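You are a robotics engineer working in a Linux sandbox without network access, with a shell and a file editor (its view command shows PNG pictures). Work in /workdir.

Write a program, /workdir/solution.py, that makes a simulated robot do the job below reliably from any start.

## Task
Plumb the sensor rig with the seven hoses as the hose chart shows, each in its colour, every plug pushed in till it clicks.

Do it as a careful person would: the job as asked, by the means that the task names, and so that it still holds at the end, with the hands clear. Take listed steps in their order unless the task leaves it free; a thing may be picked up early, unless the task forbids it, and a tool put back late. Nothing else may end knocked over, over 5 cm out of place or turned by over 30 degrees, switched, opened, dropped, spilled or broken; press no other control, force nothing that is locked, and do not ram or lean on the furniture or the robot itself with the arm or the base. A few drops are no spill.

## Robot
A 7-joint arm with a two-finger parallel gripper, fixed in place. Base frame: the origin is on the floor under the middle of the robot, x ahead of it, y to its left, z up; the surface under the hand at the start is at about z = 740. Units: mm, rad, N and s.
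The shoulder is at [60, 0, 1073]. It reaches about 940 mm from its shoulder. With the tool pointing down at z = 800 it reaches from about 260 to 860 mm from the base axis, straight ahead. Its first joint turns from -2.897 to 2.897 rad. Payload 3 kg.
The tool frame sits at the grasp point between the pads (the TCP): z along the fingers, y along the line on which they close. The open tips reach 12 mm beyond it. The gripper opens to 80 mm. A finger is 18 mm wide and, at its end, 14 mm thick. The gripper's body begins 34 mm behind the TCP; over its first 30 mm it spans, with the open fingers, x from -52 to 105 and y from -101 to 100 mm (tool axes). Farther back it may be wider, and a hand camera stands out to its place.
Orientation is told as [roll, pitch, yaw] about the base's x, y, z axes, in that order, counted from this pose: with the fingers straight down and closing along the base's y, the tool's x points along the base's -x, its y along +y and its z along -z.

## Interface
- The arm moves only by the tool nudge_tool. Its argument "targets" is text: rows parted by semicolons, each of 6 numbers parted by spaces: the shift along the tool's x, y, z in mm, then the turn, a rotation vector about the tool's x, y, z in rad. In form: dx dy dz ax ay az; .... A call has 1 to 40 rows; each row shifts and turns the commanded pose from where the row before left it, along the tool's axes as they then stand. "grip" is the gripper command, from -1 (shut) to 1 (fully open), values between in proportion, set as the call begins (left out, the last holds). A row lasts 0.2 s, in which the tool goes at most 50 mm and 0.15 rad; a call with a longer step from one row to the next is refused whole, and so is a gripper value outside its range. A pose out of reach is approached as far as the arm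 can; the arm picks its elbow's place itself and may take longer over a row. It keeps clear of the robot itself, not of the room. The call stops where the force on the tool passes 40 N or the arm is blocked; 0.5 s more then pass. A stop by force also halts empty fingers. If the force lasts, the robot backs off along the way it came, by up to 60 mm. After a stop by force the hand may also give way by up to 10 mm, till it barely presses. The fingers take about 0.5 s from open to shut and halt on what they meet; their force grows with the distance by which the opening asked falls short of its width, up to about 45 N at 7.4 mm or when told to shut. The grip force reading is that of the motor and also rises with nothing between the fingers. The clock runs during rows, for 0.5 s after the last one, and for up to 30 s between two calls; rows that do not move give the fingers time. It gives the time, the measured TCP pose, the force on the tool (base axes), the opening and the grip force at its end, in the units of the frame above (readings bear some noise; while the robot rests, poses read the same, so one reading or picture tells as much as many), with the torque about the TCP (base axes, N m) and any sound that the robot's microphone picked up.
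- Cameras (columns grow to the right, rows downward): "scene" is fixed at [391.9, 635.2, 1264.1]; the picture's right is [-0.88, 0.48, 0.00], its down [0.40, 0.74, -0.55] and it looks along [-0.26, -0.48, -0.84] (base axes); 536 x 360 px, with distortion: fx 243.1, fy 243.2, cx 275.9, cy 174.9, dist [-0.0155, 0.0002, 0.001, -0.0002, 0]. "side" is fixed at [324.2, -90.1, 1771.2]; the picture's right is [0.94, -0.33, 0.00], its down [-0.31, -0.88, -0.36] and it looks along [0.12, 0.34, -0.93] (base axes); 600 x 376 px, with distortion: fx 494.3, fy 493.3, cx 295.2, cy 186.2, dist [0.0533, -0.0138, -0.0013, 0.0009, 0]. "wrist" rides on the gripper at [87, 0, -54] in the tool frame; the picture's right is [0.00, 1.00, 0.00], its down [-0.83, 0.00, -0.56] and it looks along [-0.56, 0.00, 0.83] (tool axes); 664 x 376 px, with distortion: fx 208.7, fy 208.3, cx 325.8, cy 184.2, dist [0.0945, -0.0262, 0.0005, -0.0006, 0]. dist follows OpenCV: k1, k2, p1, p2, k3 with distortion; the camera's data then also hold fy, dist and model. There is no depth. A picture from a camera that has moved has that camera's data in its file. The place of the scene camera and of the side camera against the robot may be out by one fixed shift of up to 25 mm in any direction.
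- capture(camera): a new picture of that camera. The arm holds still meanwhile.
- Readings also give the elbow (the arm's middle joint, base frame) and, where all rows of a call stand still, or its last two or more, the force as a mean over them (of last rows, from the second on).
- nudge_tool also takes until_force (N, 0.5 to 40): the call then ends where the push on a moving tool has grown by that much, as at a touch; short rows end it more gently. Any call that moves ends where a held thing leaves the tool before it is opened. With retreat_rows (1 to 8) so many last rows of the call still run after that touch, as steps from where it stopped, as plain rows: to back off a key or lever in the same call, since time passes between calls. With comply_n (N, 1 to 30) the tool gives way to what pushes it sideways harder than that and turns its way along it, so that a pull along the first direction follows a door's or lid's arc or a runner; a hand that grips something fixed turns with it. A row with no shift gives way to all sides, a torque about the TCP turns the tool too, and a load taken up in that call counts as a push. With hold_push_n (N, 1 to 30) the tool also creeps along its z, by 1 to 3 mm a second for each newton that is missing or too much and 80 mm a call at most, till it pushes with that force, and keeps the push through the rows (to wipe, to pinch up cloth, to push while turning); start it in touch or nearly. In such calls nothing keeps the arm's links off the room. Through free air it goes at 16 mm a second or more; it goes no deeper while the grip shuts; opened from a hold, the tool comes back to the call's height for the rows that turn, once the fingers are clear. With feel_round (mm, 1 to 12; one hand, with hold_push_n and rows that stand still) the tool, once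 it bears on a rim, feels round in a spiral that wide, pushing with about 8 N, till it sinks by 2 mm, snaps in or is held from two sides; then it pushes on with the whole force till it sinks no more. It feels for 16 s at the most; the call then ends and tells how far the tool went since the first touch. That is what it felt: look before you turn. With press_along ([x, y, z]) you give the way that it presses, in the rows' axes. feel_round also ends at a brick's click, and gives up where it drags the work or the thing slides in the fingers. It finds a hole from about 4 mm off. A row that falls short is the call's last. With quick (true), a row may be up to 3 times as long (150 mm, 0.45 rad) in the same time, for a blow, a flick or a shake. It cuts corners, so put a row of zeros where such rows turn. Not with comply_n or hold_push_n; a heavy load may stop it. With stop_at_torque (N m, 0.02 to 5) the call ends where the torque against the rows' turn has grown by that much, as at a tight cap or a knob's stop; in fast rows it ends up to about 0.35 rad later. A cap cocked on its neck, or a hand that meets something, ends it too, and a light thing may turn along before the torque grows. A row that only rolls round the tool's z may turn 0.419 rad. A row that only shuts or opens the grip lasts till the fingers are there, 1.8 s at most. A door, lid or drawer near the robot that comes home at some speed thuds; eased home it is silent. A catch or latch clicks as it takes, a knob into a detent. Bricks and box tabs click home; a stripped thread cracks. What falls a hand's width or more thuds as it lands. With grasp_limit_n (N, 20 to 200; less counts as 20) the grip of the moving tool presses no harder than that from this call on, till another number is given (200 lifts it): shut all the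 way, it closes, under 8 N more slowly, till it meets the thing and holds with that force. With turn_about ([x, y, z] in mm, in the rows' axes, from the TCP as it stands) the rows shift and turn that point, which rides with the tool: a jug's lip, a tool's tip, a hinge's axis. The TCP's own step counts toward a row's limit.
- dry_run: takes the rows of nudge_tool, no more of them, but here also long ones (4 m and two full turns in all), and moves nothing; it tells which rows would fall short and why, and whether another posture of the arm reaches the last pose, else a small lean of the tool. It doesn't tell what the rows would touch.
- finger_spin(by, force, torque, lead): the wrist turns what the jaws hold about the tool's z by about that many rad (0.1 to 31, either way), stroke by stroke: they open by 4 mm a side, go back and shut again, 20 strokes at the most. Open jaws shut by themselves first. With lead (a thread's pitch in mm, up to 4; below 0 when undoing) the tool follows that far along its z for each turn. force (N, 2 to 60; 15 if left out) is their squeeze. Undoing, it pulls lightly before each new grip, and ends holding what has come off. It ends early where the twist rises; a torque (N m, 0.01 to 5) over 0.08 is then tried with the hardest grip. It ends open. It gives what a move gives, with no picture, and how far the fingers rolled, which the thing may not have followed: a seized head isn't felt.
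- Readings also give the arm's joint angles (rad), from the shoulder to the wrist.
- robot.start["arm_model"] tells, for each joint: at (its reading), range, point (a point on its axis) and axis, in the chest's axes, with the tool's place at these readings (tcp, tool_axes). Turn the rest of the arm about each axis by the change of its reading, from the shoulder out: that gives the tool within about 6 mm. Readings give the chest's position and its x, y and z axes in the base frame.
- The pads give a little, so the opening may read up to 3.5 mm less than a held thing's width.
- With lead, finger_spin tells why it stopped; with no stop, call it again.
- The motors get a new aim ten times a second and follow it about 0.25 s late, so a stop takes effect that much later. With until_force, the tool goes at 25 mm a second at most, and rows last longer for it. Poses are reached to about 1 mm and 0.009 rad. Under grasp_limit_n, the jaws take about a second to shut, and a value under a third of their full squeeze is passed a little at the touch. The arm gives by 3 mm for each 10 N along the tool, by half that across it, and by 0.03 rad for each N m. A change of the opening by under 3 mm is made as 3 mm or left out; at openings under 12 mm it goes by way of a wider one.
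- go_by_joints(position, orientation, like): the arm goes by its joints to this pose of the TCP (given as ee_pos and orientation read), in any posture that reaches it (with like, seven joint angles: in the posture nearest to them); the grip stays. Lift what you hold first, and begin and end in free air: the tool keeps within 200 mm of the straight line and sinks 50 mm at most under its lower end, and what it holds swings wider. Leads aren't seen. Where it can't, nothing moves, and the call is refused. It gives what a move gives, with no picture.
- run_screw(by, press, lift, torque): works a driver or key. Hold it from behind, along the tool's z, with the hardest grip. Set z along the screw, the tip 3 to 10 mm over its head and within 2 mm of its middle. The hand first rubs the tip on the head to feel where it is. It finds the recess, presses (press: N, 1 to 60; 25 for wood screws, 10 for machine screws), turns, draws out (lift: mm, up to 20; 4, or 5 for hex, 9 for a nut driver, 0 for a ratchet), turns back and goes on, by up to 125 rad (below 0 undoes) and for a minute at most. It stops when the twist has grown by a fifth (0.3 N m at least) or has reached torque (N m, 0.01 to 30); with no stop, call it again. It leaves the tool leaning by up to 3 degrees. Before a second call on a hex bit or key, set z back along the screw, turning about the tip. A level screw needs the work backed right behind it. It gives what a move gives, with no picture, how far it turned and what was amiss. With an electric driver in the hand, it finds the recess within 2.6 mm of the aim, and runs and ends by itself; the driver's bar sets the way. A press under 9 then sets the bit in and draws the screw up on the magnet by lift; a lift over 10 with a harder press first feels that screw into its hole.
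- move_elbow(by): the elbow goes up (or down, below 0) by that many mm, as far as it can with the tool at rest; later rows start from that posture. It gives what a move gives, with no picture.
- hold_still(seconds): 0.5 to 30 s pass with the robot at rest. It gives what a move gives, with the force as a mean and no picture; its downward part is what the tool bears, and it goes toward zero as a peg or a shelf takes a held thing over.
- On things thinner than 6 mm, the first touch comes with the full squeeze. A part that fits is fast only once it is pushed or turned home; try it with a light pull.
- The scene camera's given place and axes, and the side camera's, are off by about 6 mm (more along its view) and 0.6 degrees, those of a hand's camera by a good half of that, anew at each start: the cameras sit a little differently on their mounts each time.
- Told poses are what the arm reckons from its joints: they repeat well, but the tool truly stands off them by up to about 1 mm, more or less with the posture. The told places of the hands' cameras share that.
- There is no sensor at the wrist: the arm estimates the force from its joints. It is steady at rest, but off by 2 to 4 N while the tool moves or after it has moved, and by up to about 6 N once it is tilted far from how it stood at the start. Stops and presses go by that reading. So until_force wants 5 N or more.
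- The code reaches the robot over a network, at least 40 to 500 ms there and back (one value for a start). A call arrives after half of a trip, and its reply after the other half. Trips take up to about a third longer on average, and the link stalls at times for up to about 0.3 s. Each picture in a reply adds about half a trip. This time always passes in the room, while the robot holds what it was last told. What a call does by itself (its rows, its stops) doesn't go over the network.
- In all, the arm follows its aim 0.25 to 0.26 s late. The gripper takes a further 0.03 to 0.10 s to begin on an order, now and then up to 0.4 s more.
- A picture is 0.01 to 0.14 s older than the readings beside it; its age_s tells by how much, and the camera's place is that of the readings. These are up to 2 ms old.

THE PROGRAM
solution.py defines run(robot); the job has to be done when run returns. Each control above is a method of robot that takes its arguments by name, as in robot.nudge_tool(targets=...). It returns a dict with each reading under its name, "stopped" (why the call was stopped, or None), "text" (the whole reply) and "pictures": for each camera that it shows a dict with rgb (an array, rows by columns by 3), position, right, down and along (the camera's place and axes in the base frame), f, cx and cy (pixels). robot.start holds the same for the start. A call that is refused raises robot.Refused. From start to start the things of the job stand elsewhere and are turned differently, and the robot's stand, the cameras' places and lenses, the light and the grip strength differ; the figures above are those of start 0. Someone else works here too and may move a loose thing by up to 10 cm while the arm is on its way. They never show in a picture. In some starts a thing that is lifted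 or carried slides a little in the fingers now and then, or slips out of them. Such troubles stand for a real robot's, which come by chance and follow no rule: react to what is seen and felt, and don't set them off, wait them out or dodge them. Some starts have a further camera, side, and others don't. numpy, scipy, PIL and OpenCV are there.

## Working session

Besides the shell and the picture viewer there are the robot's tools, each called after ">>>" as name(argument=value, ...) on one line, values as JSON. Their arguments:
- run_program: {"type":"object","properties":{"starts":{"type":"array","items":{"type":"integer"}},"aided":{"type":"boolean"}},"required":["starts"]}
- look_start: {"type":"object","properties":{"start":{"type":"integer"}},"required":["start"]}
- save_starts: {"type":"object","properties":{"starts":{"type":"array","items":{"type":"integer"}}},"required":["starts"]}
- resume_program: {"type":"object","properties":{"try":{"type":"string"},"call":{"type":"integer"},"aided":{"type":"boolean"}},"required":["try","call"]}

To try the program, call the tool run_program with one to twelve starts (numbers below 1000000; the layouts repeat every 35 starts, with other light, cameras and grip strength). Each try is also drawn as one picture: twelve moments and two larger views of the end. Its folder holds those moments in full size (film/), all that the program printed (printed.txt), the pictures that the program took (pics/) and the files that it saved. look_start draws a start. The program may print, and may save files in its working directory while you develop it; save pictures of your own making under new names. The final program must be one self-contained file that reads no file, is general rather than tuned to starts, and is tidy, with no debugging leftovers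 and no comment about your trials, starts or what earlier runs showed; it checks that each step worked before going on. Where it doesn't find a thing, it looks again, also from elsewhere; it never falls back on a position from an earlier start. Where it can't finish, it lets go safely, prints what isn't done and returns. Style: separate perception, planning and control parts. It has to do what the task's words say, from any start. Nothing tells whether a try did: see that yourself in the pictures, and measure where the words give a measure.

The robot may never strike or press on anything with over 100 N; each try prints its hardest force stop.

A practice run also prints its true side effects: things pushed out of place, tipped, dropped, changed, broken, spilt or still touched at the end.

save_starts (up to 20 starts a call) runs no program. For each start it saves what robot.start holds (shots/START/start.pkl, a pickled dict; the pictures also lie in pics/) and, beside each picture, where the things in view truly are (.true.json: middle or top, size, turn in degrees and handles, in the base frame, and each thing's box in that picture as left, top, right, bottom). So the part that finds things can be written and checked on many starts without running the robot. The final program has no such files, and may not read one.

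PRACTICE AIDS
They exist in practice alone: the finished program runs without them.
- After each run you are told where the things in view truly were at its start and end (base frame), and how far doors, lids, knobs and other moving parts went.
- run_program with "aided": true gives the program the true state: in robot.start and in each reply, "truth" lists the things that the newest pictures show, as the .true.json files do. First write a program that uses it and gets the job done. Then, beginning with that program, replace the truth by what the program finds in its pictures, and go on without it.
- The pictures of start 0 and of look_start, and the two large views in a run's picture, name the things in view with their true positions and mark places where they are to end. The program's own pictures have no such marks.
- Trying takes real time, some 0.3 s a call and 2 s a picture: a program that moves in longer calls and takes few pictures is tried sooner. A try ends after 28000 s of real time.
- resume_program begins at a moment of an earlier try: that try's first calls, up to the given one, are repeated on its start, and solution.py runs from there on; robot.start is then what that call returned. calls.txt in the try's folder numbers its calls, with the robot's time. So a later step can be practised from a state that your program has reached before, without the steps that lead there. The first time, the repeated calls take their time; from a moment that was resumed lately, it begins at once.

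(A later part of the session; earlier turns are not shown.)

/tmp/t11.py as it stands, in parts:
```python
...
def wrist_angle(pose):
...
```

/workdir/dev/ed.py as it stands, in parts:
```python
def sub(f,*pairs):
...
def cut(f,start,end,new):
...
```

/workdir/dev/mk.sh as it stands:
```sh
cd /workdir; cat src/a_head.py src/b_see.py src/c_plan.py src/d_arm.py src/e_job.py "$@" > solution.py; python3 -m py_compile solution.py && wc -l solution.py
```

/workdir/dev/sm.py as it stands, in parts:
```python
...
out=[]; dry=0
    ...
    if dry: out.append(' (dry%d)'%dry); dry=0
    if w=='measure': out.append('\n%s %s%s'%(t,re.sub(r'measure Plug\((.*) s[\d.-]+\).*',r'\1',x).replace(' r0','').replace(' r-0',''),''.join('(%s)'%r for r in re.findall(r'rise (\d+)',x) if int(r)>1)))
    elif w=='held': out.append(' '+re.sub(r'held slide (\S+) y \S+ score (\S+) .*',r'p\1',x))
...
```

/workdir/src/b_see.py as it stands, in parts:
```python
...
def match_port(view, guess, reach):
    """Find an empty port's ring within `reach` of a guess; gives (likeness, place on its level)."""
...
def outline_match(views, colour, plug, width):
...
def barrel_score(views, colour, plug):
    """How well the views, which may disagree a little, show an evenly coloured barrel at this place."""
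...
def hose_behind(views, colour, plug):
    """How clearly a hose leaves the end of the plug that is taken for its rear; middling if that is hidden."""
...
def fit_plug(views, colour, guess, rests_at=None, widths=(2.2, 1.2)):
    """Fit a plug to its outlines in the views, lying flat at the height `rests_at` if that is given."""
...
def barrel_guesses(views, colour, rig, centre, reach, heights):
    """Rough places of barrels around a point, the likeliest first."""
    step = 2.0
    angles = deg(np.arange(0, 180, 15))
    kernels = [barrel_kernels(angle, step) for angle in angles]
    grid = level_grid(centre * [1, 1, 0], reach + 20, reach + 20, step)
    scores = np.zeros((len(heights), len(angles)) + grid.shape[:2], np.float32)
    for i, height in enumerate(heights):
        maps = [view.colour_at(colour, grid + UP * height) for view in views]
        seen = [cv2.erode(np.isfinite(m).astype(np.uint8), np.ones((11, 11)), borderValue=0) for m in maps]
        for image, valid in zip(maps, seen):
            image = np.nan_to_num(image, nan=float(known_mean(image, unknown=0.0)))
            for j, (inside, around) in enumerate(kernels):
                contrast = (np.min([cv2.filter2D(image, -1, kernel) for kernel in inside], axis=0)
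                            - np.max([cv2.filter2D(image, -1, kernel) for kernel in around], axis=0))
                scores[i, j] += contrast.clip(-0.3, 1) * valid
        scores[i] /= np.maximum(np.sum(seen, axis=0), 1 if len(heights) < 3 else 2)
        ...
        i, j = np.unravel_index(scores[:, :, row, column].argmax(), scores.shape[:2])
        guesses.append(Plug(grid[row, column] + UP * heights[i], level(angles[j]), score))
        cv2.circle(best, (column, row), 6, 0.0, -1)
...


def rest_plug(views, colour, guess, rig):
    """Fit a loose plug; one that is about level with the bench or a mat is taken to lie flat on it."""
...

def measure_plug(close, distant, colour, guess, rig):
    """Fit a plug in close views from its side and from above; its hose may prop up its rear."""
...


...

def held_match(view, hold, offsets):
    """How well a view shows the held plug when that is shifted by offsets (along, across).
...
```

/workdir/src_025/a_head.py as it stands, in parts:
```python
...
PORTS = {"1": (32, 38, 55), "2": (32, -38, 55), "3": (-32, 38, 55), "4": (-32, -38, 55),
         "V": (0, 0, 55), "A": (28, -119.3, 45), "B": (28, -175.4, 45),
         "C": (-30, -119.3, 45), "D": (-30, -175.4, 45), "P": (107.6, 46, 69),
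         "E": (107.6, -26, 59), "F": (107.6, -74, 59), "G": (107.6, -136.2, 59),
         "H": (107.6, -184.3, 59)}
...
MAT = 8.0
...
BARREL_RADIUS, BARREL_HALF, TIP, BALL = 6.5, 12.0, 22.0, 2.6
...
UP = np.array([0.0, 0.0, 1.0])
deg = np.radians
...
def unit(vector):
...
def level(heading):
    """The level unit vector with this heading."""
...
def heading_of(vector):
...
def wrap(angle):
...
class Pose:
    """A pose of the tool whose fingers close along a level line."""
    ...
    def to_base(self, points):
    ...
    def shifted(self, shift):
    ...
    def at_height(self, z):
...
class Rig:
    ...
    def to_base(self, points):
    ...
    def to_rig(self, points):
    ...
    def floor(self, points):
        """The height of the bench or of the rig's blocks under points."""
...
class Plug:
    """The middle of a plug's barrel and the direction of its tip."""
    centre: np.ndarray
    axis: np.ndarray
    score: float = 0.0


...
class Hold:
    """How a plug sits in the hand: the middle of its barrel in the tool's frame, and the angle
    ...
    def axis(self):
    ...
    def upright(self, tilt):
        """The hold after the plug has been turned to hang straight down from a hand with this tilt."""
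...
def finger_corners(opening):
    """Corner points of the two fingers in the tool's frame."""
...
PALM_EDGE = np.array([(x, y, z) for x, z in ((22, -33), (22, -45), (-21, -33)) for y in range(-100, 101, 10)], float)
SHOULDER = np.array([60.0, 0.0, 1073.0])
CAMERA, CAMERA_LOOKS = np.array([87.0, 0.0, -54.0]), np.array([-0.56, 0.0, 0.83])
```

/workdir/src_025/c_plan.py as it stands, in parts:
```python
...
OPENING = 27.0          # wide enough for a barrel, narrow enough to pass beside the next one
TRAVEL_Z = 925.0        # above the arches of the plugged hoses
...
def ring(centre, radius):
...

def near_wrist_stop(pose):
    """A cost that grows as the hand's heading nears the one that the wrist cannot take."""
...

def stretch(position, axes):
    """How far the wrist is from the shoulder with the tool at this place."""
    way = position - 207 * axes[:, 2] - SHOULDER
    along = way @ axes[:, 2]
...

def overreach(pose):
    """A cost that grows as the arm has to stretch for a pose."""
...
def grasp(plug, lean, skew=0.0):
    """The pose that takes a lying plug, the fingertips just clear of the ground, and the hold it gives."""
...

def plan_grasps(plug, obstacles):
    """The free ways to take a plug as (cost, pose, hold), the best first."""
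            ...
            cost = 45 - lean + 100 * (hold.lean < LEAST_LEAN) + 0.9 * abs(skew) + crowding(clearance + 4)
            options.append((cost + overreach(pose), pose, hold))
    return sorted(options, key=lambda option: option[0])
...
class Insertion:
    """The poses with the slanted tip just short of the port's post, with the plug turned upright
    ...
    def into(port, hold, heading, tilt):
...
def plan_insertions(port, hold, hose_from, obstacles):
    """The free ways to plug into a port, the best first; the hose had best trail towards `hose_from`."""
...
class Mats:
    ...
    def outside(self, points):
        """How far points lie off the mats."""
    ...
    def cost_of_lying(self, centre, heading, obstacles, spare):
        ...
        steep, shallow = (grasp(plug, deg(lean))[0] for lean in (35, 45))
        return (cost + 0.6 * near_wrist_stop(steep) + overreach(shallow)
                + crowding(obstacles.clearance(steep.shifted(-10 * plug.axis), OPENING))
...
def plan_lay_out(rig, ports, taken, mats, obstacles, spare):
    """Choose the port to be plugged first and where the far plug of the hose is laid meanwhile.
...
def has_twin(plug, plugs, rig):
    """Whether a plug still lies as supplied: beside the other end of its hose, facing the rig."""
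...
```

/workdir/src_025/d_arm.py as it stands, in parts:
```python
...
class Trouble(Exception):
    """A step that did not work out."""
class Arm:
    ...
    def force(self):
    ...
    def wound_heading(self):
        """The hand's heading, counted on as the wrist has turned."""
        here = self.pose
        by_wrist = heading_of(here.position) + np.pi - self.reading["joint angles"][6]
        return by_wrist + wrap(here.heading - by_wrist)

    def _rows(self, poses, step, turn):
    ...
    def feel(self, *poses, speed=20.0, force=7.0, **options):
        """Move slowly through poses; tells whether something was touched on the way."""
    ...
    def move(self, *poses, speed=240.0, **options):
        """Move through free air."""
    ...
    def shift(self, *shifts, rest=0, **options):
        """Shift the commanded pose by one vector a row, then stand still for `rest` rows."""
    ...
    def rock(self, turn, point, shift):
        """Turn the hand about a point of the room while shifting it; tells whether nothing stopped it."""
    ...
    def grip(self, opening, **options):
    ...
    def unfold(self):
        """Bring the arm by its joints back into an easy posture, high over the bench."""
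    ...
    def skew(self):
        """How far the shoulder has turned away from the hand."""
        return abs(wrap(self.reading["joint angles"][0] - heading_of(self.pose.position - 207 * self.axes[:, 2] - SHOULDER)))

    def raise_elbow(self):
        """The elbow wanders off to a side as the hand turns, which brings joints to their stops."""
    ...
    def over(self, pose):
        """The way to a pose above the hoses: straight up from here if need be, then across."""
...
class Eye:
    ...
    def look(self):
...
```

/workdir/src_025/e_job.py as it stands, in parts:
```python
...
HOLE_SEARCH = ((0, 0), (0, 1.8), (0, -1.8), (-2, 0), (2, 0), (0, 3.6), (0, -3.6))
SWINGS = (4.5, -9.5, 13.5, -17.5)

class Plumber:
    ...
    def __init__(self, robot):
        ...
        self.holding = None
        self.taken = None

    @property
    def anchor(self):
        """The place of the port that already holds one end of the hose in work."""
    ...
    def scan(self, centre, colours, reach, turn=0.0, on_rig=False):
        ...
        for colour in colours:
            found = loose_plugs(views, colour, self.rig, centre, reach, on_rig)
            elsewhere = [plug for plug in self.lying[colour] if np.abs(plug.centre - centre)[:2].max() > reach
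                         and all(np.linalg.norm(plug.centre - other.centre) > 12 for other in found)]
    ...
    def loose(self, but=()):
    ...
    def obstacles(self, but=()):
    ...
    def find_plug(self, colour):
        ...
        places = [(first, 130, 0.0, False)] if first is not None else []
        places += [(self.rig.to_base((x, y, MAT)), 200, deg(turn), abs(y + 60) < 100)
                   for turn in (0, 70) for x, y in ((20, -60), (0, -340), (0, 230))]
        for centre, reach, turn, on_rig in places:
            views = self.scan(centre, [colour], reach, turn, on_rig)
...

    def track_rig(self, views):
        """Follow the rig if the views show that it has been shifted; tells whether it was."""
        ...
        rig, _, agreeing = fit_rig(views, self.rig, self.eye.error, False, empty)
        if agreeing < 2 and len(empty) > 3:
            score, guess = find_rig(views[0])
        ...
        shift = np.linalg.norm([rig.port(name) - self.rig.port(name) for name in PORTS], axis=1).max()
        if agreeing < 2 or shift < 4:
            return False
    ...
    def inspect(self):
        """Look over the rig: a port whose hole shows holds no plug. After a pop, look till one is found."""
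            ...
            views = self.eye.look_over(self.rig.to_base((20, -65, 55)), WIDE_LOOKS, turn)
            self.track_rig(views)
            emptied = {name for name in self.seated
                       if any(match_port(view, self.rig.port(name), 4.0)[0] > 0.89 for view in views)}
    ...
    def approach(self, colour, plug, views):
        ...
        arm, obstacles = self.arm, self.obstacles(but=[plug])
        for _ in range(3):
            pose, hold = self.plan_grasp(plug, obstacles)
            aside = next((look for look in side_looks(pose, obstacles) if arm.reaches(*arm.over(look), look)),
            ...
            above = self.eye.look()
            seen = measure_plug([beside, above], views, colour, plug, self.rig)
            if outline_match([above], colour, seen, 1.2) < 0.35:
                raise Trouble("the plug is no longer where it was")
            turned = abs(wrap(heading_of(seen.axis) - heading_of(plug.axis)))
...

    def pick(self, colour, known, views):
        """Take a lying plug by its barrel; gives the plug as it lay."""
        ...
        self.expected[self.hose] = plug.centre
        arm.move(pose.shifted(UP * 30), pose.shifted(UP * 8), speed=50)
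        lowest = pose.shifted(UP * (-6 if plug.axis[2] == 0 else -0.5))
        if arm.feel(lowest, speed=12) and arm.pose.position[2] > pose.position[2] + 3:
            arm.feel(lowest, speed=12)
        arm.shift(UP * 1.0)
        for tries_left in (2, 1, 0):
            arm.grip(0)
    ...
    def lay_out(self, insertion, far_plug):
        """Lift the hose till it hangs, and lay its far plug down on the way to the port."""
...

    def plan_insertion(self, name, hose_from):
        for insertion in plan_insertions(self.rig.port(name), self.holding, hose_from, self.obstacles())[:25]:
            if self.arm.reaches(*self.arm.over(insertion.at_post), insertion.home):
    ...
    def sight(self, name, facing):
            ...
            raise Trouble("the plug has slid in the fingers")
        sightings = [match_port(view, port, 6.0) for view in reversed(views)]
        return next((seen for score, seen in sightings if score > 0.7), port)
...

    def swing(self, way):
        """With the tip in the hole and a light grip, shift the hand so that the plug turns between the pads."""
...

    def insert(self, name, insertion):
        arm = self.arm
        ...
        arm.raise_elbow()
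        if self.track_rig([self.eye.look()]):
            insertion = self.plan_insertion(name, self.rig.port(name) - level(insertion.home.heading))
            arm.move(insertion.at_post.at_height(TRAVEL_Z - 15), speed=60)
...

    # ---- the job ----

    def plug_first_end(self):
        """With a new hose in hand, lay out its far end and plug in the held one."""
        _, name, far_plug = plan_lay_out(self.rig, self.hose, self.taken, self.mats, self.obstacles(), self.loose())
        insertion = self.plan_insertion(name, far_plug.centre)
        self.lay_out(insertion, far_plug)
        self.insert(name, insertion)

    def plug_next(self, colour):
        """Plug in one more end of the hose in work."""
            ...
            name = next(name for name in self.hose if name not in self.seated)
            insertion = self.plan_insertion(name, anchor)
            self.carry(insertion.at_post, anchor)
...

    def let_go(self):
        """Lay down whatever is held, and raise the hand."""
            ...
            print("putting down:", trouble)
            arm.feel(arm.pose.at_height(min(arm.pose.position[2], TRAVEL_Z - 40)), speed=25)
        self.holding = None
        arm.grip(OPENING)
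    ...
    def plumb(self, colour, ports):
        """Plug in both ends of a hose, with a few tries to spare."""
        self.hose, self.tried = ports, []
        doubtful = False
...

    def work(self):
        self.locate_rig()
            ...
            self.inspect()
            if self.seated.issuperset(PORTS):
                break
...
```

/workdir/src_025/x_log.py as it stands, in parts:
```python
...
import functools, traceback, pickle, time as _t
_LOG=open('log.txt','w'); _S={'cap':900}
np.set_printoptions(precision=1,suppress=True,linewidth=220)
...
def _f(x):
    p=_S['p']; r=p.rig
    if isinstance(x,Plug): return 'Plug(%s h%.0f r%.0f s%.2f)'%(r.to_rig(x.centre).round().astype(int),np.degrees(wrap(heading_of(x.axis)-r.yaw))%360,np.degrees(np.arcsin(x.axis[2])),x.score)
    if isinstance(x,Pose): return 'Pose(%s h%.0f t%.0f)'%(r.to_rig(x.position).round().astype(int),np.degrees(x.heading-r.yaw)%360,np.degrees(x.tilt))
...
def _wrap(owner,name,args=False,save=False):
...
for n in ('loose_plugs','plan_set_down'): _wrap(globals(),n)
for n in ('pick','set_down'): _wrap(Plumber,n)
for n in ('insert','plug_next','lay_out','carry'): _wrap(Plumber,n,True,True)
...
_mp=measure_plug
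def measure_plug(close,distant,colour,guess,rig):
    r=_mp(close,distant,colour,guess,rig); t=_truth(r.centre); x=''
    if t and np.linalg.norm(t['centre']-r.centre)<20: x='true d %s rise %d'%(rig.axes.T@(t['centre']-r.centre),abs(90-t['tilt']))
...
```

```bash
cd /workdir; cat > /tmp/e.py <<'E'
exec(open('/workdir/dev/ed.py').read())
cut('b_see.py','def measure_plug','def held_match','''def measure_plug(close, distant, colour, guess, rig, as_supplied):
    """Fit a plug in close views from its side and from above; once moved, its hose may prop up its rear."""
    rough = rest_plug(distant + close, colour, guess, rig)
    plug = fit_plug(close, colour, rough, widths=(2.2, 1.2, 0.8, 0.5))
    if outline_match(close[:1], colour, plug, 1.2) < 0.35:
        plug = rough
    flat = (-14 if as_supplied else -5) < np.degrees(np.arcsin(plug.axis[2])) < (14 if as_supplied else 8)
    if flat and plug.centre[2] < rig.origin[2] + MAT + BARREL_RADIUS + 4:
        plug = fit_plug(close[1:], colour, plug, plug.centre[2])
    return plug


def is_plug(views, colour, plug, rig):
    """Whether a fitted barrel is a loose plug; much else is white, so a white one has to show its hose."""
    return (barrel_score(views, colour, plug) > 0.6 and abs(plug.axis[2]) < 0.85
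            and -4 < plug.centre[2] - BARREL_RADIUS - rig.floor(plug.centre) < 40
            and (colour != "white" or hose_behind(views, colour, plug) > 0.45))


def loose_plugs(views, colour, rig, centre, reach, on_rig):
    """The plugs of a colour that lie within `reach` of a point."""
    heights = rig.origin[2] + BARREL_RADIUS + MAT * np.arange(9 if on_rig else 2)
    plugs = []
    for guess in barrel_guesses(views, colour, rig, centre, reach, heights):
        if all(np.linalg.norm(guess.centre - other.centre) > 18 for other in plugs):
            plug = rest_plug(views, colour, guess, rig)
            plug = max(plug, replace(plug, axis=-plug.axis), key=lambda facing: hose_behind(views, colour, facing))
            if is_plug(views, colour, plug, rig) and all(np.linalg.norm(plug.centre - other.centre) > 14 for other in plugs):
                plugs.append(plug)
    return plugs


''')
sub('b_see.py','level(angles[j]), score))','level(angles[j])))')
sub('a_head.py','''    axis: np.ndarray
    score: float = 0.0
''','''    axis: np.ndarray
''')
sub('x_log.py',""" r%.0f s%.2f)'%(""",""" r%.0f)'%(""",",np.degrees(np.arcsin(x.axis[2])),x.score)",",np.degrees(np.arcsin(x.axis[2])))",
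 'def measure_plug(close,distant,colour,guess,rig):\n    r=_mp(close,distant,colour,guess,rig)','def measure_plug(close,distant,colour,guess,rig,sup):\n    r=_mp(close,distant,colour,guess,rig,sup)',"'cap':900","'cap':2800",
 "for n in ('pick','set_down'): _wrap(Plumber,n)","for n in ('pick','set_down','unplug','sweep_clear'): _wrap(Plumber,n)")
cut('c_plan.py','def near_wrist_stop','def stretch','')
sub('c_plan.py','def overreach(pose):','''def wrist_angle(pose):
    """About where the last joint stands at a pose, with the elbow up."""
    axes = pose.axes
    way = pose.position - WRIST * axes[:, 2] - SHOULDER
    length = np.clip(stretch(pose.position, axes), 100, FOREARM + UPPER_ARM - 5)
    dip = np.arccos((FOREARM ** 2 + length ** 2 - UPPER_ARM ** 2) / (2 * FOREARM * length)) - np.arcsin(unit(way)[2])
    x, y, _ = (level(heading_of(way)) * np.cos(dip) - UP * np.sin(dip)) @ axes
    return WRIST_STOP - np.pi + wrap(np.arctan2(y, -x) - WRIST_STOP + np.pi)


def near_wrist_stop(pose):
    """A cost that grows as a pose nears the angles that the last joint cannot take."""
    margin = abs(np.degrees(wrap(wrist_angle(pose) - WRIST_STOP)))
    return max(0.0, 35 - margin) + 4 * max(0.0, 24 - margin)


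def unwound(pose, wrist=None):
    """A pose's heading, counted so that turning between two of them avoids the wrist's stop."""
    by_wrist = heading_of(pose.position) + np.pi - (wrist_angle(pose) if wrist is None else wrist)
    return by_wrist + wrap(pose.heading - by_wrist)


def overreach(pose):''','way = position - 207 * axes','way = position - WRIST * axes',
'''            options.append((cost + overreach(pose), pose, hold))''','''            options.append((cost + overreach(pose) + 0.2 * near_wrist_stop(pose), pose, hold))''',
'def plan_grasps(','''def ground_gap(plug, pose):
    """How far the fingertips of a grasp are above the ground that the plug rests on."""
    sine, cosine = abs(plug.axis[2]), np.linalg.norm(plug.axis[:2])
    ground = plug.centre[2] - max(BARREL_HALF * sine + BARREL_RADIUS * cosine, (TIP - BALL) * sine + BALL)
    return pose.to_base(finger_corners(OPENING)[0])[:, 2].min() - ground


def plan_grasps(''',"(cost + 0.6 * near_wrist_stop(steep)","(cost + 0.4 * near_wrist_stop(steep)")
sub('a_head.py','SHOULDER = np.array([60.0, 0.0, 1073.0])\n','''SHOULDER = np.array([60.0, 0.0, 1073.0])
UPPER_ARM, FOREARM, WRIST = 327.0, 393.0, 207.0
WRIST_STOP = deg(135)   # the middle of the angles that the last joint cannot take
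''')
sub('d_arm.py','''        here = self.pose
        by_wrist = heading_of(here.position) + np.pi - self.reading["joint angles"][6]
        return by_wrist + wrap(here.heading - by_wrist)
''','''        return unwound(self.pose, self.reading["joint angles"][6])
''','position - 207 * self.axes','position - WRIST * self.axes')
sub('e_job.py','SWINGS = (4.5, -9.5, 13.5, -17.5)','''PLUG_LEANS = (0, 3.5, -3.5, 7, -7)      # by how much the hand stands ahead of where the plug is upright
PULLING_HOLD = Hold(np.array([-5.6, 0.0, 12.0]), deg(70))
SETBACKS = 20''','        self.taken = None\n','        self.taken = None\n        self.laid = None\n        self.setbacks = 0\n',
'''            found = loose_plugs(views, colour, self.rig, centre, reach, on_rig)
''','''            found = [plug for plug in loose_plugs(views, colour, self.rig, centre, reach, on_rig)
                     if all(np.linalg.norm(plug.centre - self.rig.port(name) - UP * BARREL_HALF) > 13 for name in self.seated)]
''',
'''        places += [(self.rig.to_base((x, y, MAT)), 200, deg(turn), abs(y + 60) < 100)
                   for turn in (0, 70) for x, y in ((20, -60), (0, -340), (0, 230))]
''','''        sides = (230, -340) if first is not None and self.rig.to_rig(first)[1] > -60 else (-340, 230)
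        places += [(self.rig.to_base((10, y, MAT)), 200, deg(turn), y == -60)
                   for turn in (0, 70) for y in (sides[0], -60, sides[1])]
''',
'def track_rig(self, views):','def track_rig(self, views, least_shift):',
'''        if agreeing < 2 and len(empty) > 3:''','''        needed = min(3, len(empty))
        if agreeing < needed and len(empty) > 3:''',
'if agreeing < 2 or shift < 4:','if agreeing < needed or shift < least_shift:',
'self.track_rig(views)\n','self.track_rig(views, 3)\n','self.track_rig([self.eye.look()])','self.track_rig([self.eye.look()], 6)',
'match_port(view, port, 6.0) for view','match_port(view, port, 8.0) for view',
'''        for _ in range(3):
            pose, hold = self.plan_grasp''','''        as_supplied = has_twin(plug, self.lying[colour], self.rig)
        for _ in range(3):
            pose, hold = self.plan_grasp''',
'''views, colour, plug, self.rig)
            if outline_match([above], colour, seen, 1.2) < 0.35:
''','''views, colour, plug, self.rig, as_supplied)
            if outline_match([above], colour, seen, 1.2) < 0.35 or hose_behind([beside, above], colour, seen) < 0.25:
''',
'''    def pick(self''','''    def sweep_clear(self, plug):
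        """With one finger standing on a mat, brush the plug away from the mat's edge; gives the shift."""
        arm, left = self.arm, level(self.arm.pose.heading + np.pi / 2)
        away = 26 * max(left, -left, key=lambda way: self.mats.outside(plug.centre + 20 * way))
        arm.shift(UP * 2)
        arm.feel(arm.pose.shifted(away), speed=25)
        return away

    def lower_fingers(self, plug, pose):
        """Lower the open fingers round a plug, taking their height from the ground beside it."""
        arm, gap = self.arm, ground_gap(plug, pose)
        grounded = pose.position[2] - gap
        if arm.feel(pose.shifted(UP * 30), pose.shifted(UP * 12), speed=25, force=10):
            raise Trouble("something lies over the plug")
        for turn in range(3):
            if turn == 2 and plug.centre[2] < self.rig.origin[2] + BARREL_RADIUS + MAT / 2:
                pose = pose.shifted(self.sweep_clear(plug))
            if not arm.feel(pose.at_height(grounded - 5), speed=12):
                arm.move(pose, speed=25)
                return
            if arm.pose.position[2] < grounded + 4:
                break
        arm.shift(UP * np.clip(pose.position[2] + 3 - arm.pose.position[2], 1, max(1, gap)))

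    def pick(self''',
'''        arm.move(pose.shifted(UP * 30), pose.shifted(UP * 8), speed=50)
        lowest = pose.shifted(UP * (-6 if plug.axis[2] == 0 else -0.5))
        if arm.feel(lowest, speed=12) and arm.pose.position[2] > pose.position[2] + 3:
            arm.feel(lowest, speed=12)
        arm.shift(UP * 1.0)
''','''        self.lower_fingers(plug, pose)
''')
cut('e_job.py','    def swing(self','    def insert(self','''    def lag(self, target, ahead):
        """How far the hand is short of where the plug would point at a target if it were upright."""
        return (target - self.arm.pose.position - self.arm.axes @ self.holding.ball) @ ahead

    def swing(self, target, ahead):
        """With the tip in the hole and a light grip, shift the hand so that the plug turns between the pads."""
        arm, lag = self.arm, self.lag(target, ahead)
        way = np.sign(lag) * ahead
        arm.shift(rest=1, grip=-1, grasp_limit_n=20)
        arm.shift(*[(abs(lag) + 1) * way / 10] * 10, until_force=22)
        arm.shift(np.clip(self.lag(target, way), 0, 2.5) * way)
        arm.shift(-0.8 * way, rest=1, grip=-1, grasp_limit_n=200)

    def push(self, port, target, heading, lowest):
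        """Push the plug down, rocking it a little, keeping its lean and easing any force along the
        pads' line; tells whether it clicked."""
        arm, across = self.arm, np.array([level(heading), level(heading + np.pi / 2)])
        leaning, eased = np.zeros(3), np.zeros(2)
        arm.shift(*[UP * -1.4] * 4)
        for turn, angle in enumerate((0, 1, 1, 2.5, 2, 3.5, 2.5, 4, 0)):
            if arm.clicked or arm.pose.position[2] < lowest:
                break
            errors = np.array([0.7 * self.lag(target, across[0]), 0.1 * arm.force @ across[1]])
            ease = (eased + (errors - errors.clip(-0.25, 0.25)).clip(-0.7, 0.7)).clip([-4, -1.5], [4, 1.5]) - eased
            down = np.clip(0.3 * (24 + 0.7 * turn - arm.force[2]), 0, 3)
            wanted = deg(angle) * level(heading + turn * np.pi / 2)
            if not arm.rock(wanted - leaning, port, ease @ across - UP * down):
                break
            leaning, eased = wanted, eased + ease
        return arm.clicked

    def push_home(self, port, facing):
        """Push the plug in; if it sticks, try it leaning more one way, then the other."""
        arm, ahead = self.arm, level(facing[0])
        lowest = Insertion.into(port, self.holding, *facing).home.position[2] - 6
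        self.holding = self.holding.upright(facing[1])
        arm.clicked = False
        for lean in PLUG_LEANS:
            target = port + lean * ahead
            if abs(self.lag(target, ahead)) > 2.2:
                self.swing(target, ahead)
            if self.push(port, target, facing[0], lowest):
                return
            if arm.pose.position[2] < lowest:
                break
            arm.shift(*[UP * 0.15 * (arm.force[2] - 6)] * 2)
        raise Trouble("the plug did not click home")

''')
sub('e_job.py','''    # ---- the job ----

    def plug_first_end(self):
        """With a new hose in hand, lay out its far end and plug in the held one."""
        _, name, far_plug = plan_lay_out(self.rig, self.hose, self.taken, self.mats, self.obstacles(), self.loose())
        insertion = self.plan_insertion(name, far_plug.centre)
        self.lay_out(insertion, far_plug)
''','''    def unplug(self, name):
        """Take hold of a seated plug and pull it out."""
        arm, port = self.arm, self.rig.port(name)
        self.seated.discard(name)
        try:
            pose = self.plan_insertion(name, PULLING_HOLD, self.expected.get(self.hose, self.rig.origin - UP)).home
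        finally:
            self.seated.add(name)
        arm.move(*arm.over(pose), grip=OPENING / 40 - 1, grasp_limit_n=200)
        arm.raise_elbow()
        if arm.feel(pose, speed=25, force=9):
            raise Trouble("the plug in port %s cannot be reached" % name)
        arm.grip(0)
        arm.shift(*[UP * 2] * 7)
        if not arm.popped or arm.width < 9:
            raise Trouble("the plug in port %s did not come out" % name)
        arm.popped = False
        self.seated.discard(name)
        self.holding, self.taken = PULLING_HOLD, Plug(port, level(pose.heading))

    # ---- the job ----

    def plug_first_end(self, shunned=()):
        """With a free hose in hand, lay out its far end away from shunned places and plug in the held one."""
        _, name, self.laid = plan_lay_out(self.rig, self.hose, self.taken, self.mats, self.obstacles(),
                                          self.loose() + list(shunned))
        insertion = self.plan_insertion(name, self.holding, self.laid.centre)
        self.lay_out(insertion, self.laid)
''',
'def plan_insertion(self, name, hose_from):\n        for insertion in plan_insertions(self.rig.port(name), self.holding,','def plan_insertion(self, name, hold, hose_from):\n        for insertion in plan_insertions(self.rig.port(name), hold,',
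'self.plan_insertion(name, self.rig.port(name) - level','self.plan_insertion(name, self.holding, self.rig.port(name) - level',
'self.plan_insertion(name, anchor)','self.plan_insertion(name, self.holding, anchor)',
'''    def let_go(self):''','''    def start_over(self, colour):
        """The free end of the hose in work cannot be had: unplug the hose and lay it out anew."""
        if colour != "white":
            self.lying[colour] = []
        self.unplug(next(name for name in self.hose if name in self.seated))
        self.tried = []
        self.plug_first_end([self.laid] if self.laid else [])

    def let_go(self):''',
'''            arm.feel(arm.pose.at_height(min(arm.pose.position[2], TRAVEL_Z - 40)), speed=25)
''','''            over_rig = self.rig.floor(ring(arm.pose.position, 60)).max() > self.rig.origin[2]
            lowest = TRAVEL_Z - 40 if over_rig else self.rig.origin[2] + 45
            arm.feel(arm.pose.at_height(min(arm.pose.position[2], lowest)), speed=25)
''')
cut('e_job.py','        self.hose, self.tried = ports, []','    def work(self)','''        self.hose, self.tried, self.laid = ports, [], None
        doubtful, misses = False, 0
        for _ in range(10):
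            try:
                if doubtful:
                    self.arm.unfold()
                if doubtful or self.arm.popped:
                    self.inspect()
                if self.seated.issuperset(ports) or self.setbacks > SETBACKS:
                    return
                if misses >= 3 and self.anchor is not None:
                    misses = 0
                    self.start_over(colour)
                else:
                    self.plug_next(colour)
                doubtful, misses = False, 0
            except Trouble as trouble:
                print("%s hose %s-%s: %s" % (colour, *ports, trouble))
                doubtful, misses = True, misses + (self.holding is None)
                self.setbacks += 1
                self.let_go()

''')
sub('e_job.py','if self.seated.issuperset(PORTS):','if self.seated.issuperset(PORTS) or self.setbacks > SETBACKS:')
E
python3 /tmp/e.py; sed -i 's/r"measure Plug/XX/' dev/sm.py; python3 - <<'E'
s=open('/workdir/dev/sm.py').read()
s=s.replace(r"measure Plug\((.*) s[\d.-]+\).*",r"measure Plug\((.*? r-?\d+).*")
open('/workdir/dev/sm.py','w').write(s)
E
cat dev/mk.sh dev/res.py src/x_resume.py; sh dev/mk.sh src/x_log.py; cat > /tmp/t17.py <<'E'
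exec(open('/workdir/dev/lib.py').read())
for b in (-50,0,50):
  print([ (h,int(np.degrees(wrist_angle(p))),int(np.degrees(unwound(p)))) for h in range(0,360,45) for p in [Pose(500*level(deg(b))+UP*820,deg(h),deg(20))]])
for r in (0,-10,-20,-30,15):
    pl=Plug(np.array([500,0,760.]),level(0.3)*np.cos(deg(r))+UP*np.sin(deg(r))); print(r,[round(ground_gap(pl,grasp(pl,deg(l))[0]),1) for l in (45,30,0)])
E
python3 /tmp/t17.py
```

```text
cd /workdir; cat src/a_head.py src/b_see.py src/c_plan.py src/d_arm.py src/e_job.py "$@" > solution.py; python3 -m py_compile solution.py && wc -l solution.py
import sys,base64
# res.py RUN CALL TAG [file with def go(p,args)] -> src/x_resume.py
run,call,tag=sys.argv[1:4]
blob=base64.b64encode(open('/workdir/runs/%s/state_%04d_%s.pkl'%(run,int(call),tag),'rb').read()).decode()
body=open(sys.argv[4]).read() if len(sys.argv)>4 else '''
def go(p,args):
    if %r=='insert':
        p.hose=[x for c,x in CHART if args[0] in x][0]
        try: p.insert(*args)
        except Trouble as t: p.let_go()
    p.locate_rig=p.survey=lambda:None
    p.work()
'''%tag
open('/workdir/src/x_resume.py','w').write('''
import base64
def _dec(x):
    if isinstance(x,tuple) and len(x)==2 and isinstance(x[0],str) and isinstance(x[1],dict):
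        o=object.__new__(globals()[x[0]]); o.__dict__.update({k:_dec(v) for k,v in x[1].items()}); return o
    if isinstance(x,list): return [_dec(y) for y in x]
    if isinstance(x,dict): return {k:_dec(v) for k,v in x.items()}
    return x
%s
def _run(robot):
    s=_dec(pickle.loads(base64.b64decode(%r))); _S['n']=%d; _S['k']=0
    p=Plumber(robot); p.__dict__.update(s['st']); p.eye.error,p.eye.gains,p.arm.aim=s['error'],s['gains'],s['aim']
    go(p,s['args'])
'''%(body,blob,int(call)))

import base64
def _dec(x):
    if isinstance(x,tuple) and len(x)==2 and isinstance(x[0],str) and isinstance(x[1],dict):
        o=object.__new__(globals()[x[0]]); o.__dict__.update({k:_dec(v) for k,v in x[1].items()}); return o
    if isinstance(x,list): return [_dec(y) for y in x]
    if isinstance(x,dict): return {k:_dec(v) for k,v in x.items()}
    return x
def go(p,args):
    name,ins=args; arm=p.arm; facing=(ins.home.heading,ins.home.tilt)
    arm.raise_elbow()
    port,camera=p.sight(name,facing)
    B=_S['B']; a=level(facing[0]); l=level(facing[0]+np.pi/2); out=[]
    def st(tag=''):
        t=_truth(arm.pose.position); c=np.array(t['centre'])
        out.append(' '.join(map(str,(tag,'tcp',((arm.pose.position-port)@B),'c',((c-port)@B),'hand',arm.pose.to_tool(c)[[0,2]],'t',t['tilt'],'F',(arm.force@B).round()))))
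    pose=Pose.placing(p.holding.ball,port-14*a-3*UP,*facing)
    arm.move(pose.shifted(UP*14),speed=40); arm.feel(pose,speed=10); st('down')
    for i in range(9):
        arm.shift(a*1+UP*0.12,a*1+UP*0.12,rest=2); st()
    arm.shift(-a*1.5,-a*1.5,rest=2); st('back')
    arm.shift(*[UP*3]*4); arm.aim=arm.pose.position; p0=arm.pose
    for x in (6,8,10,11,12,13,14,16,18,20,22,24):
        q=p0.shifted(a*x); arm.move(arm.pose.at_height(q.position[2]),q,speed=25); arm.move(q); arm.feel(q.shifted(UP*-14),speed=5,force=6); st('dab')
    L('\n'+'\n'.join(out))

def _run(robot):
    s=_dec(pickle.loads(base64.b64decode('gASVqwsAAAAAAAB9lCiMAnN0lH2UKIwDcmlnlIwDUmlnlH2UKIwGb3JpZ2lulIwWbnVtcHkuX2NvcmUubXVsdGlhcnJheZSMDF9yZWNvbnN0cnVjdJSTlIwFbnVtcHmUjAduZGFycmF5lJOUSwCFlEMBYpSHlFKUKEsBSwOFlGgKjAVkdHlwZZSTlIwCZjiUiYiHlFKUKEsDjAE8lE5OTkr/////Sv////9LAHSUYolDGFCqEROXdoBAB0O71gIdYcAFbA2PsR+HQJR0lGKMA3lhd5RoB4wGc2NhbGFylJOUaBZDCJNKguiiyqE/lIaUUpR1hpSMBG1hdHOUjARNYXRzlH2UKIwGaGVpZ2h0lGgdaBZDCAVsDY+xk4dAlIaUUpSMBWVkZ2VzlF2UKGgJaAxLAIWUaA6HlFKUKEsBSxBLA4aUaBaJQoABAABlJk6MEIbvv74Eag+mAMa/am1RW5xoekBlJk6MEIbvP7AEag+mAMY/mppkLXzChcBiqa6m4n3Yv0aNMs9rkO2/fPg7V5IgaUBGjTLPa5Dtv2Kprqbifdi/3sOZBzNzeUAvjTLPa5DtP9Sprqbifdi/oXGVJ17agsCRqa6m4n3YPzyNMs9rkO2/btQ8l1kqZ8AHTo0H6/vEP+TtwOgqke+/UjtNAQa9P8BGjTLPa5Dtv2Kprqbifdg/4noq5dFmckBiqa6m4n3Yv0aNMs9rkO0/+Br00G/GOsAfD0NL8B3FvzCWM+S/j+8/lp7Od7HtX8Dw8ZGSsXDFv6N7KwNDjO8/bTmmKOuaX8Azqa6m4n3YP1CNMs9rkO0/XOGEOLuHfcBdjTLPa5DtP++orqbifdg/bvOw25T+hcBp8Q3c+4HFPzYv6bKGi++/ospvNo4QQcD3lZuO/lDFP1fkiq2aje+/VI5MELiUQMDU88Dt2l3FP749uH4Pje+/Rs9vY/OzQMCUdJRiaAloDEsAhZRoDoeUUpQoSwFLDksDhpRoFolCUAEAAHCbWa0b8++/T3f1mYG2rD+lsMoHQxt9QHCbWa0b8+8/Unf1mYG2rL9sIwXxbQmGwDiNMs9rkO0/pKmupuJ92L+4FHniIDOKwGKprqbifdi/Ro0yz2uQ7T+lIEmWhQiBQEaNMs9rkO2/YqmupuJ92D+2oeBwUrqBQF2NMs9rkO0/76iupuJ92D9ad+eXfVF9wDOprqbifdg/UI0yz2uQ7T8M6FG8+dVeQGNpgC0nn6U/Qx7kLLH47z8H1OlfeOt3QDVFrxbhDKg/bWmBDfX27z9RPX0mzcB3QDyNMs9rkO2/kamupuJ92L9o0p3RhOFnQNSprqbifdi/L40yz2uQ7b86lxZAIcx1wB+prqbifdg/VI0yz2uQ7b9AcnJf0nWIwANYjRfYF6e/qBfIvan3779j7sDFreqAwADo0Ks+0aa/AoPUb9z37792nPz4fO2AwJR0lGJldYaUjAZzZWF0ZWSUj5QojAFWlIwBQZSMAUaUjAFHlIwBNJSMAUiUkIwFbHlpbmeUfZQojAV3aGl0ZZRdlCiMBFBsdWeUfZQojAZjZW50cmWUaAloDEsAhZRoDoeUUpQoSwFLA4WUaBaJQxgIr5egpASFQL9oUVFpaHrABWwNj7GTh0CUdJRijARheGlzlGgJaAxLAIWUaA6HlFKUKEsBSwOFlGgWiUMYCMCv8CwItD/GyLuv4ebvPwAAAAAAAAAAlHSUYowFc2NvcmWURz/oI8YMzMzSdYaUaER9lChoRmgJaAxLAIWUaA6HlFKUKEsBSwO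FlGgWiUMYNqyY+VnTg0C5Hmax20t6wAVsDY+xk4dAlHSUYmhNaAloDEsAhZRoDoeUUpQoSwFLA4WUaBaJQxiteATHuo+yPwP3DE1w6u8/AAAAAAAAAACUdJRiaFRHP+xFFkAAAAB1hpRljARibHVllF2UjAZ5ZWxsb3eUXZSMA3JlZJRdlChoRH2UKGhGaAloDEsAhZRoDoeUUpQoSwFLA4WUaBaJQxgEfEycU9WAQE5Tv0IY1lBABWwNj7GTh0CUdJRiaE1oCWgMSwCFlGgOh5RSlChLAUsDhZRoFolDGKLMw2+G/8M/EK/Unmab778AAAAAAAAAgJR0lGJoVEc/7e2W4sAAAHWGlGhEfZQoaEZoCWgMSwCFlGgOh5RSlChLAUsDhZRoFolDGBEsk9CRTn9A6ZmUnKSqTkAFbA2PsZOHQJR0lGJoTWgJaAxLAIWUaA6HlFKUKEsBSwOFlGgWiUMYy/ySHMy8xT+ZlZWTAYnvvwAAAAAAAACAlHSUYmhURz/tgV4pwRERdYaUZYwFZ3JlZW6UXZQoaER9lChoRmgJaAxLAIWUaA6HlFKUKEsBSwOFlGgWiUMYnjpah20bhEAo3qKfXUNVQAVsDY+xk4dAlHSUYmhNaAloDEsAhZRoDoeUUpQoSwFLA4WUaBaJQxgyweRPutTGPzfBliiifO+/AAAAAAAAAICUdJRiaFRHP+e8jurmZmZ1hpRoRH2UKGhGaAloDEsAhZRoDoeUUpQoSwFLA4WUaBaJQxjPoTKpA0eFQCKJD3Tj21ZABWwNj7GTh0CUdJRiaE1oCWgMSwCFlGgOh5RSlChLAUsDhZRoFolDGLHBW3S2oMs/fTUfiuY+778AAAAAAAAAgJR0lGJoVEc/6Q4KHIZmZnWGlGV1jAV0cmllZJRdlIwIZXhwZWN0ZWSUfZQojAJGR5RoCWgMSwCFlGgOh5RSlChLAUsDhZRoFolDGIgfVru1roJAtjuoVah6fsAFbA2PsZOHQJR0lGKMAkhWlGgJaAxLAIWUaA6HlFKUKEsBSwOFlGgWiUMY/nh26XhMgUAcssgmu9Z4wAVsDY+xk4dAlHSUYowCNEGUaAloDEsAhZRoDoeUUpQoSwFLA4WUaBaJQxg8Hb948Jl9QAniNS7H1HzABWwNj7GTh0CUdJRijAIyQ5RoCWgMSwCFlGgOh5RSlChLAUsDhZRoFolDGHdoHfEiKX1AMXDwDX6nfcAFbA2PsZOHQJR0lGJ1jARob3NllGi9jAdob2xkaW5nlIwESG9sZJR9lChoRmgJaAxLAIWUaA6HlFKUKEsBSwOFlGgWiUMYBgPyMmCaCMAAAAAAAAAAACIGzAz7SiRAlHSUYowEbGVhbpRoHWgWQwgYLURU+yHpP5SGlFKUdYaUjAV0YWtlbpRoRH2UKGhGaAloDEsAhZRoDoeUUpQoSwFLA4WUaBaJQxj2hEJK9uB6QHiraOFAF0lABWwNj7GTh0CUdJRiaE1oCWgMSwCFlGgOh5RSlChLAUsDhZRoFolDGCnpJFwTBMc/HQh7jXp6778AAAAAAAAAAJR0lGJoVEc/71YgJMzMzXWGlHWMBWVycm9ylGgJaAxLAIWUaA6HlFKUKEsBSwaFlGgWiUMw/IQkNDoXEsB4GxhO+UgOQCI322I80xjA7pAeJWgNZr+zdi06KZF7P4IId/ok5YC/lHSUYowFZ2FpbnOUaAloDEsAhZRoDoeUUpQoSwFLA4WUaBaJQxjCYaLMBTXwP9IgDdIgDfA/24h16TF/7z+UdJRijANhaW2UaAloDEsAhZRoDoeUUpQoSwFLA4WUaBaJQxgzhMjadE5/QJmwE/coMXDAXI/C9Sh0jECUdJRijARhcmdzlF2UKIwBQ5SMCUluc2VydGlvbpR9lCiMBm9uX3JpbZSMBFBvc2WUfZQojAhwb3NpdGlvbpRoCWgMSwCFlGgOh5RSlChLAUsDhZRoFolDGHf+GuTkVH9A3a7+zswvcMCPSZOfA22JQJR0lGKMB2hlYWRpbmeUaB1oFkMIqRWhXd7s+z+UhpRSlIwEdGlsdJRoHWgWQwiHROdKGFfWP5SGlFKUdYaUjARob21llGj9fZQoaP9oCWgMSwCFlGgOh5RSlChLAUsDhZRoFolDGOqNwuzvNX9ANAMLL3gAb8DAGAx7xjCJQJR0lGJqBgEAAGoJAQAAagoBAABqDQEAAHWGlHWGlGV1Lg==')));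 _S['n']=365; _S['k']=0
    p=Plumber(robot); p.__dict__.update(s['st']); p.eye.error,p.eye.gains,p.arm.aim=s['error'],s['gains'],s['aim']
    go(p,s['args'])
1693 solution.py
[(0, -214, 360), (45, 117, 45), (90, 80, 90), (135, -37, 135), (180, -100, 180), (225, -130, 225), (270, -158, 270), (315, -186, 315)]
[(0, -180, 360), (45, -207, 405), (90, 125, 90), (135, 95, 135), (180, 0, 180), (225, -95, 225), (270, -125, 270), (315, -152, 315)]
[(0, -145, 360), (45, -173, 405), (90, -201, 450), (135, 130, 135), (180, 100, 180), (225, 37, 225), (270, -80, 270), (315, -117, 315)]
0 [np.float64(1.0), np.float64(1.0), np.float64(1.0)]
-10 [np.float64(3.6), np.float64(4.0), np.float64(1.5)]
-20 [np.float64(6.0), np.float64(6.8), np.float64(2.0)]
-30 [np.float64(9.0), np.float64(10.1), np.float64(3.0)]
15 [np.float64(3.3), np.float64(2.7), np.float64(1.7)]
```

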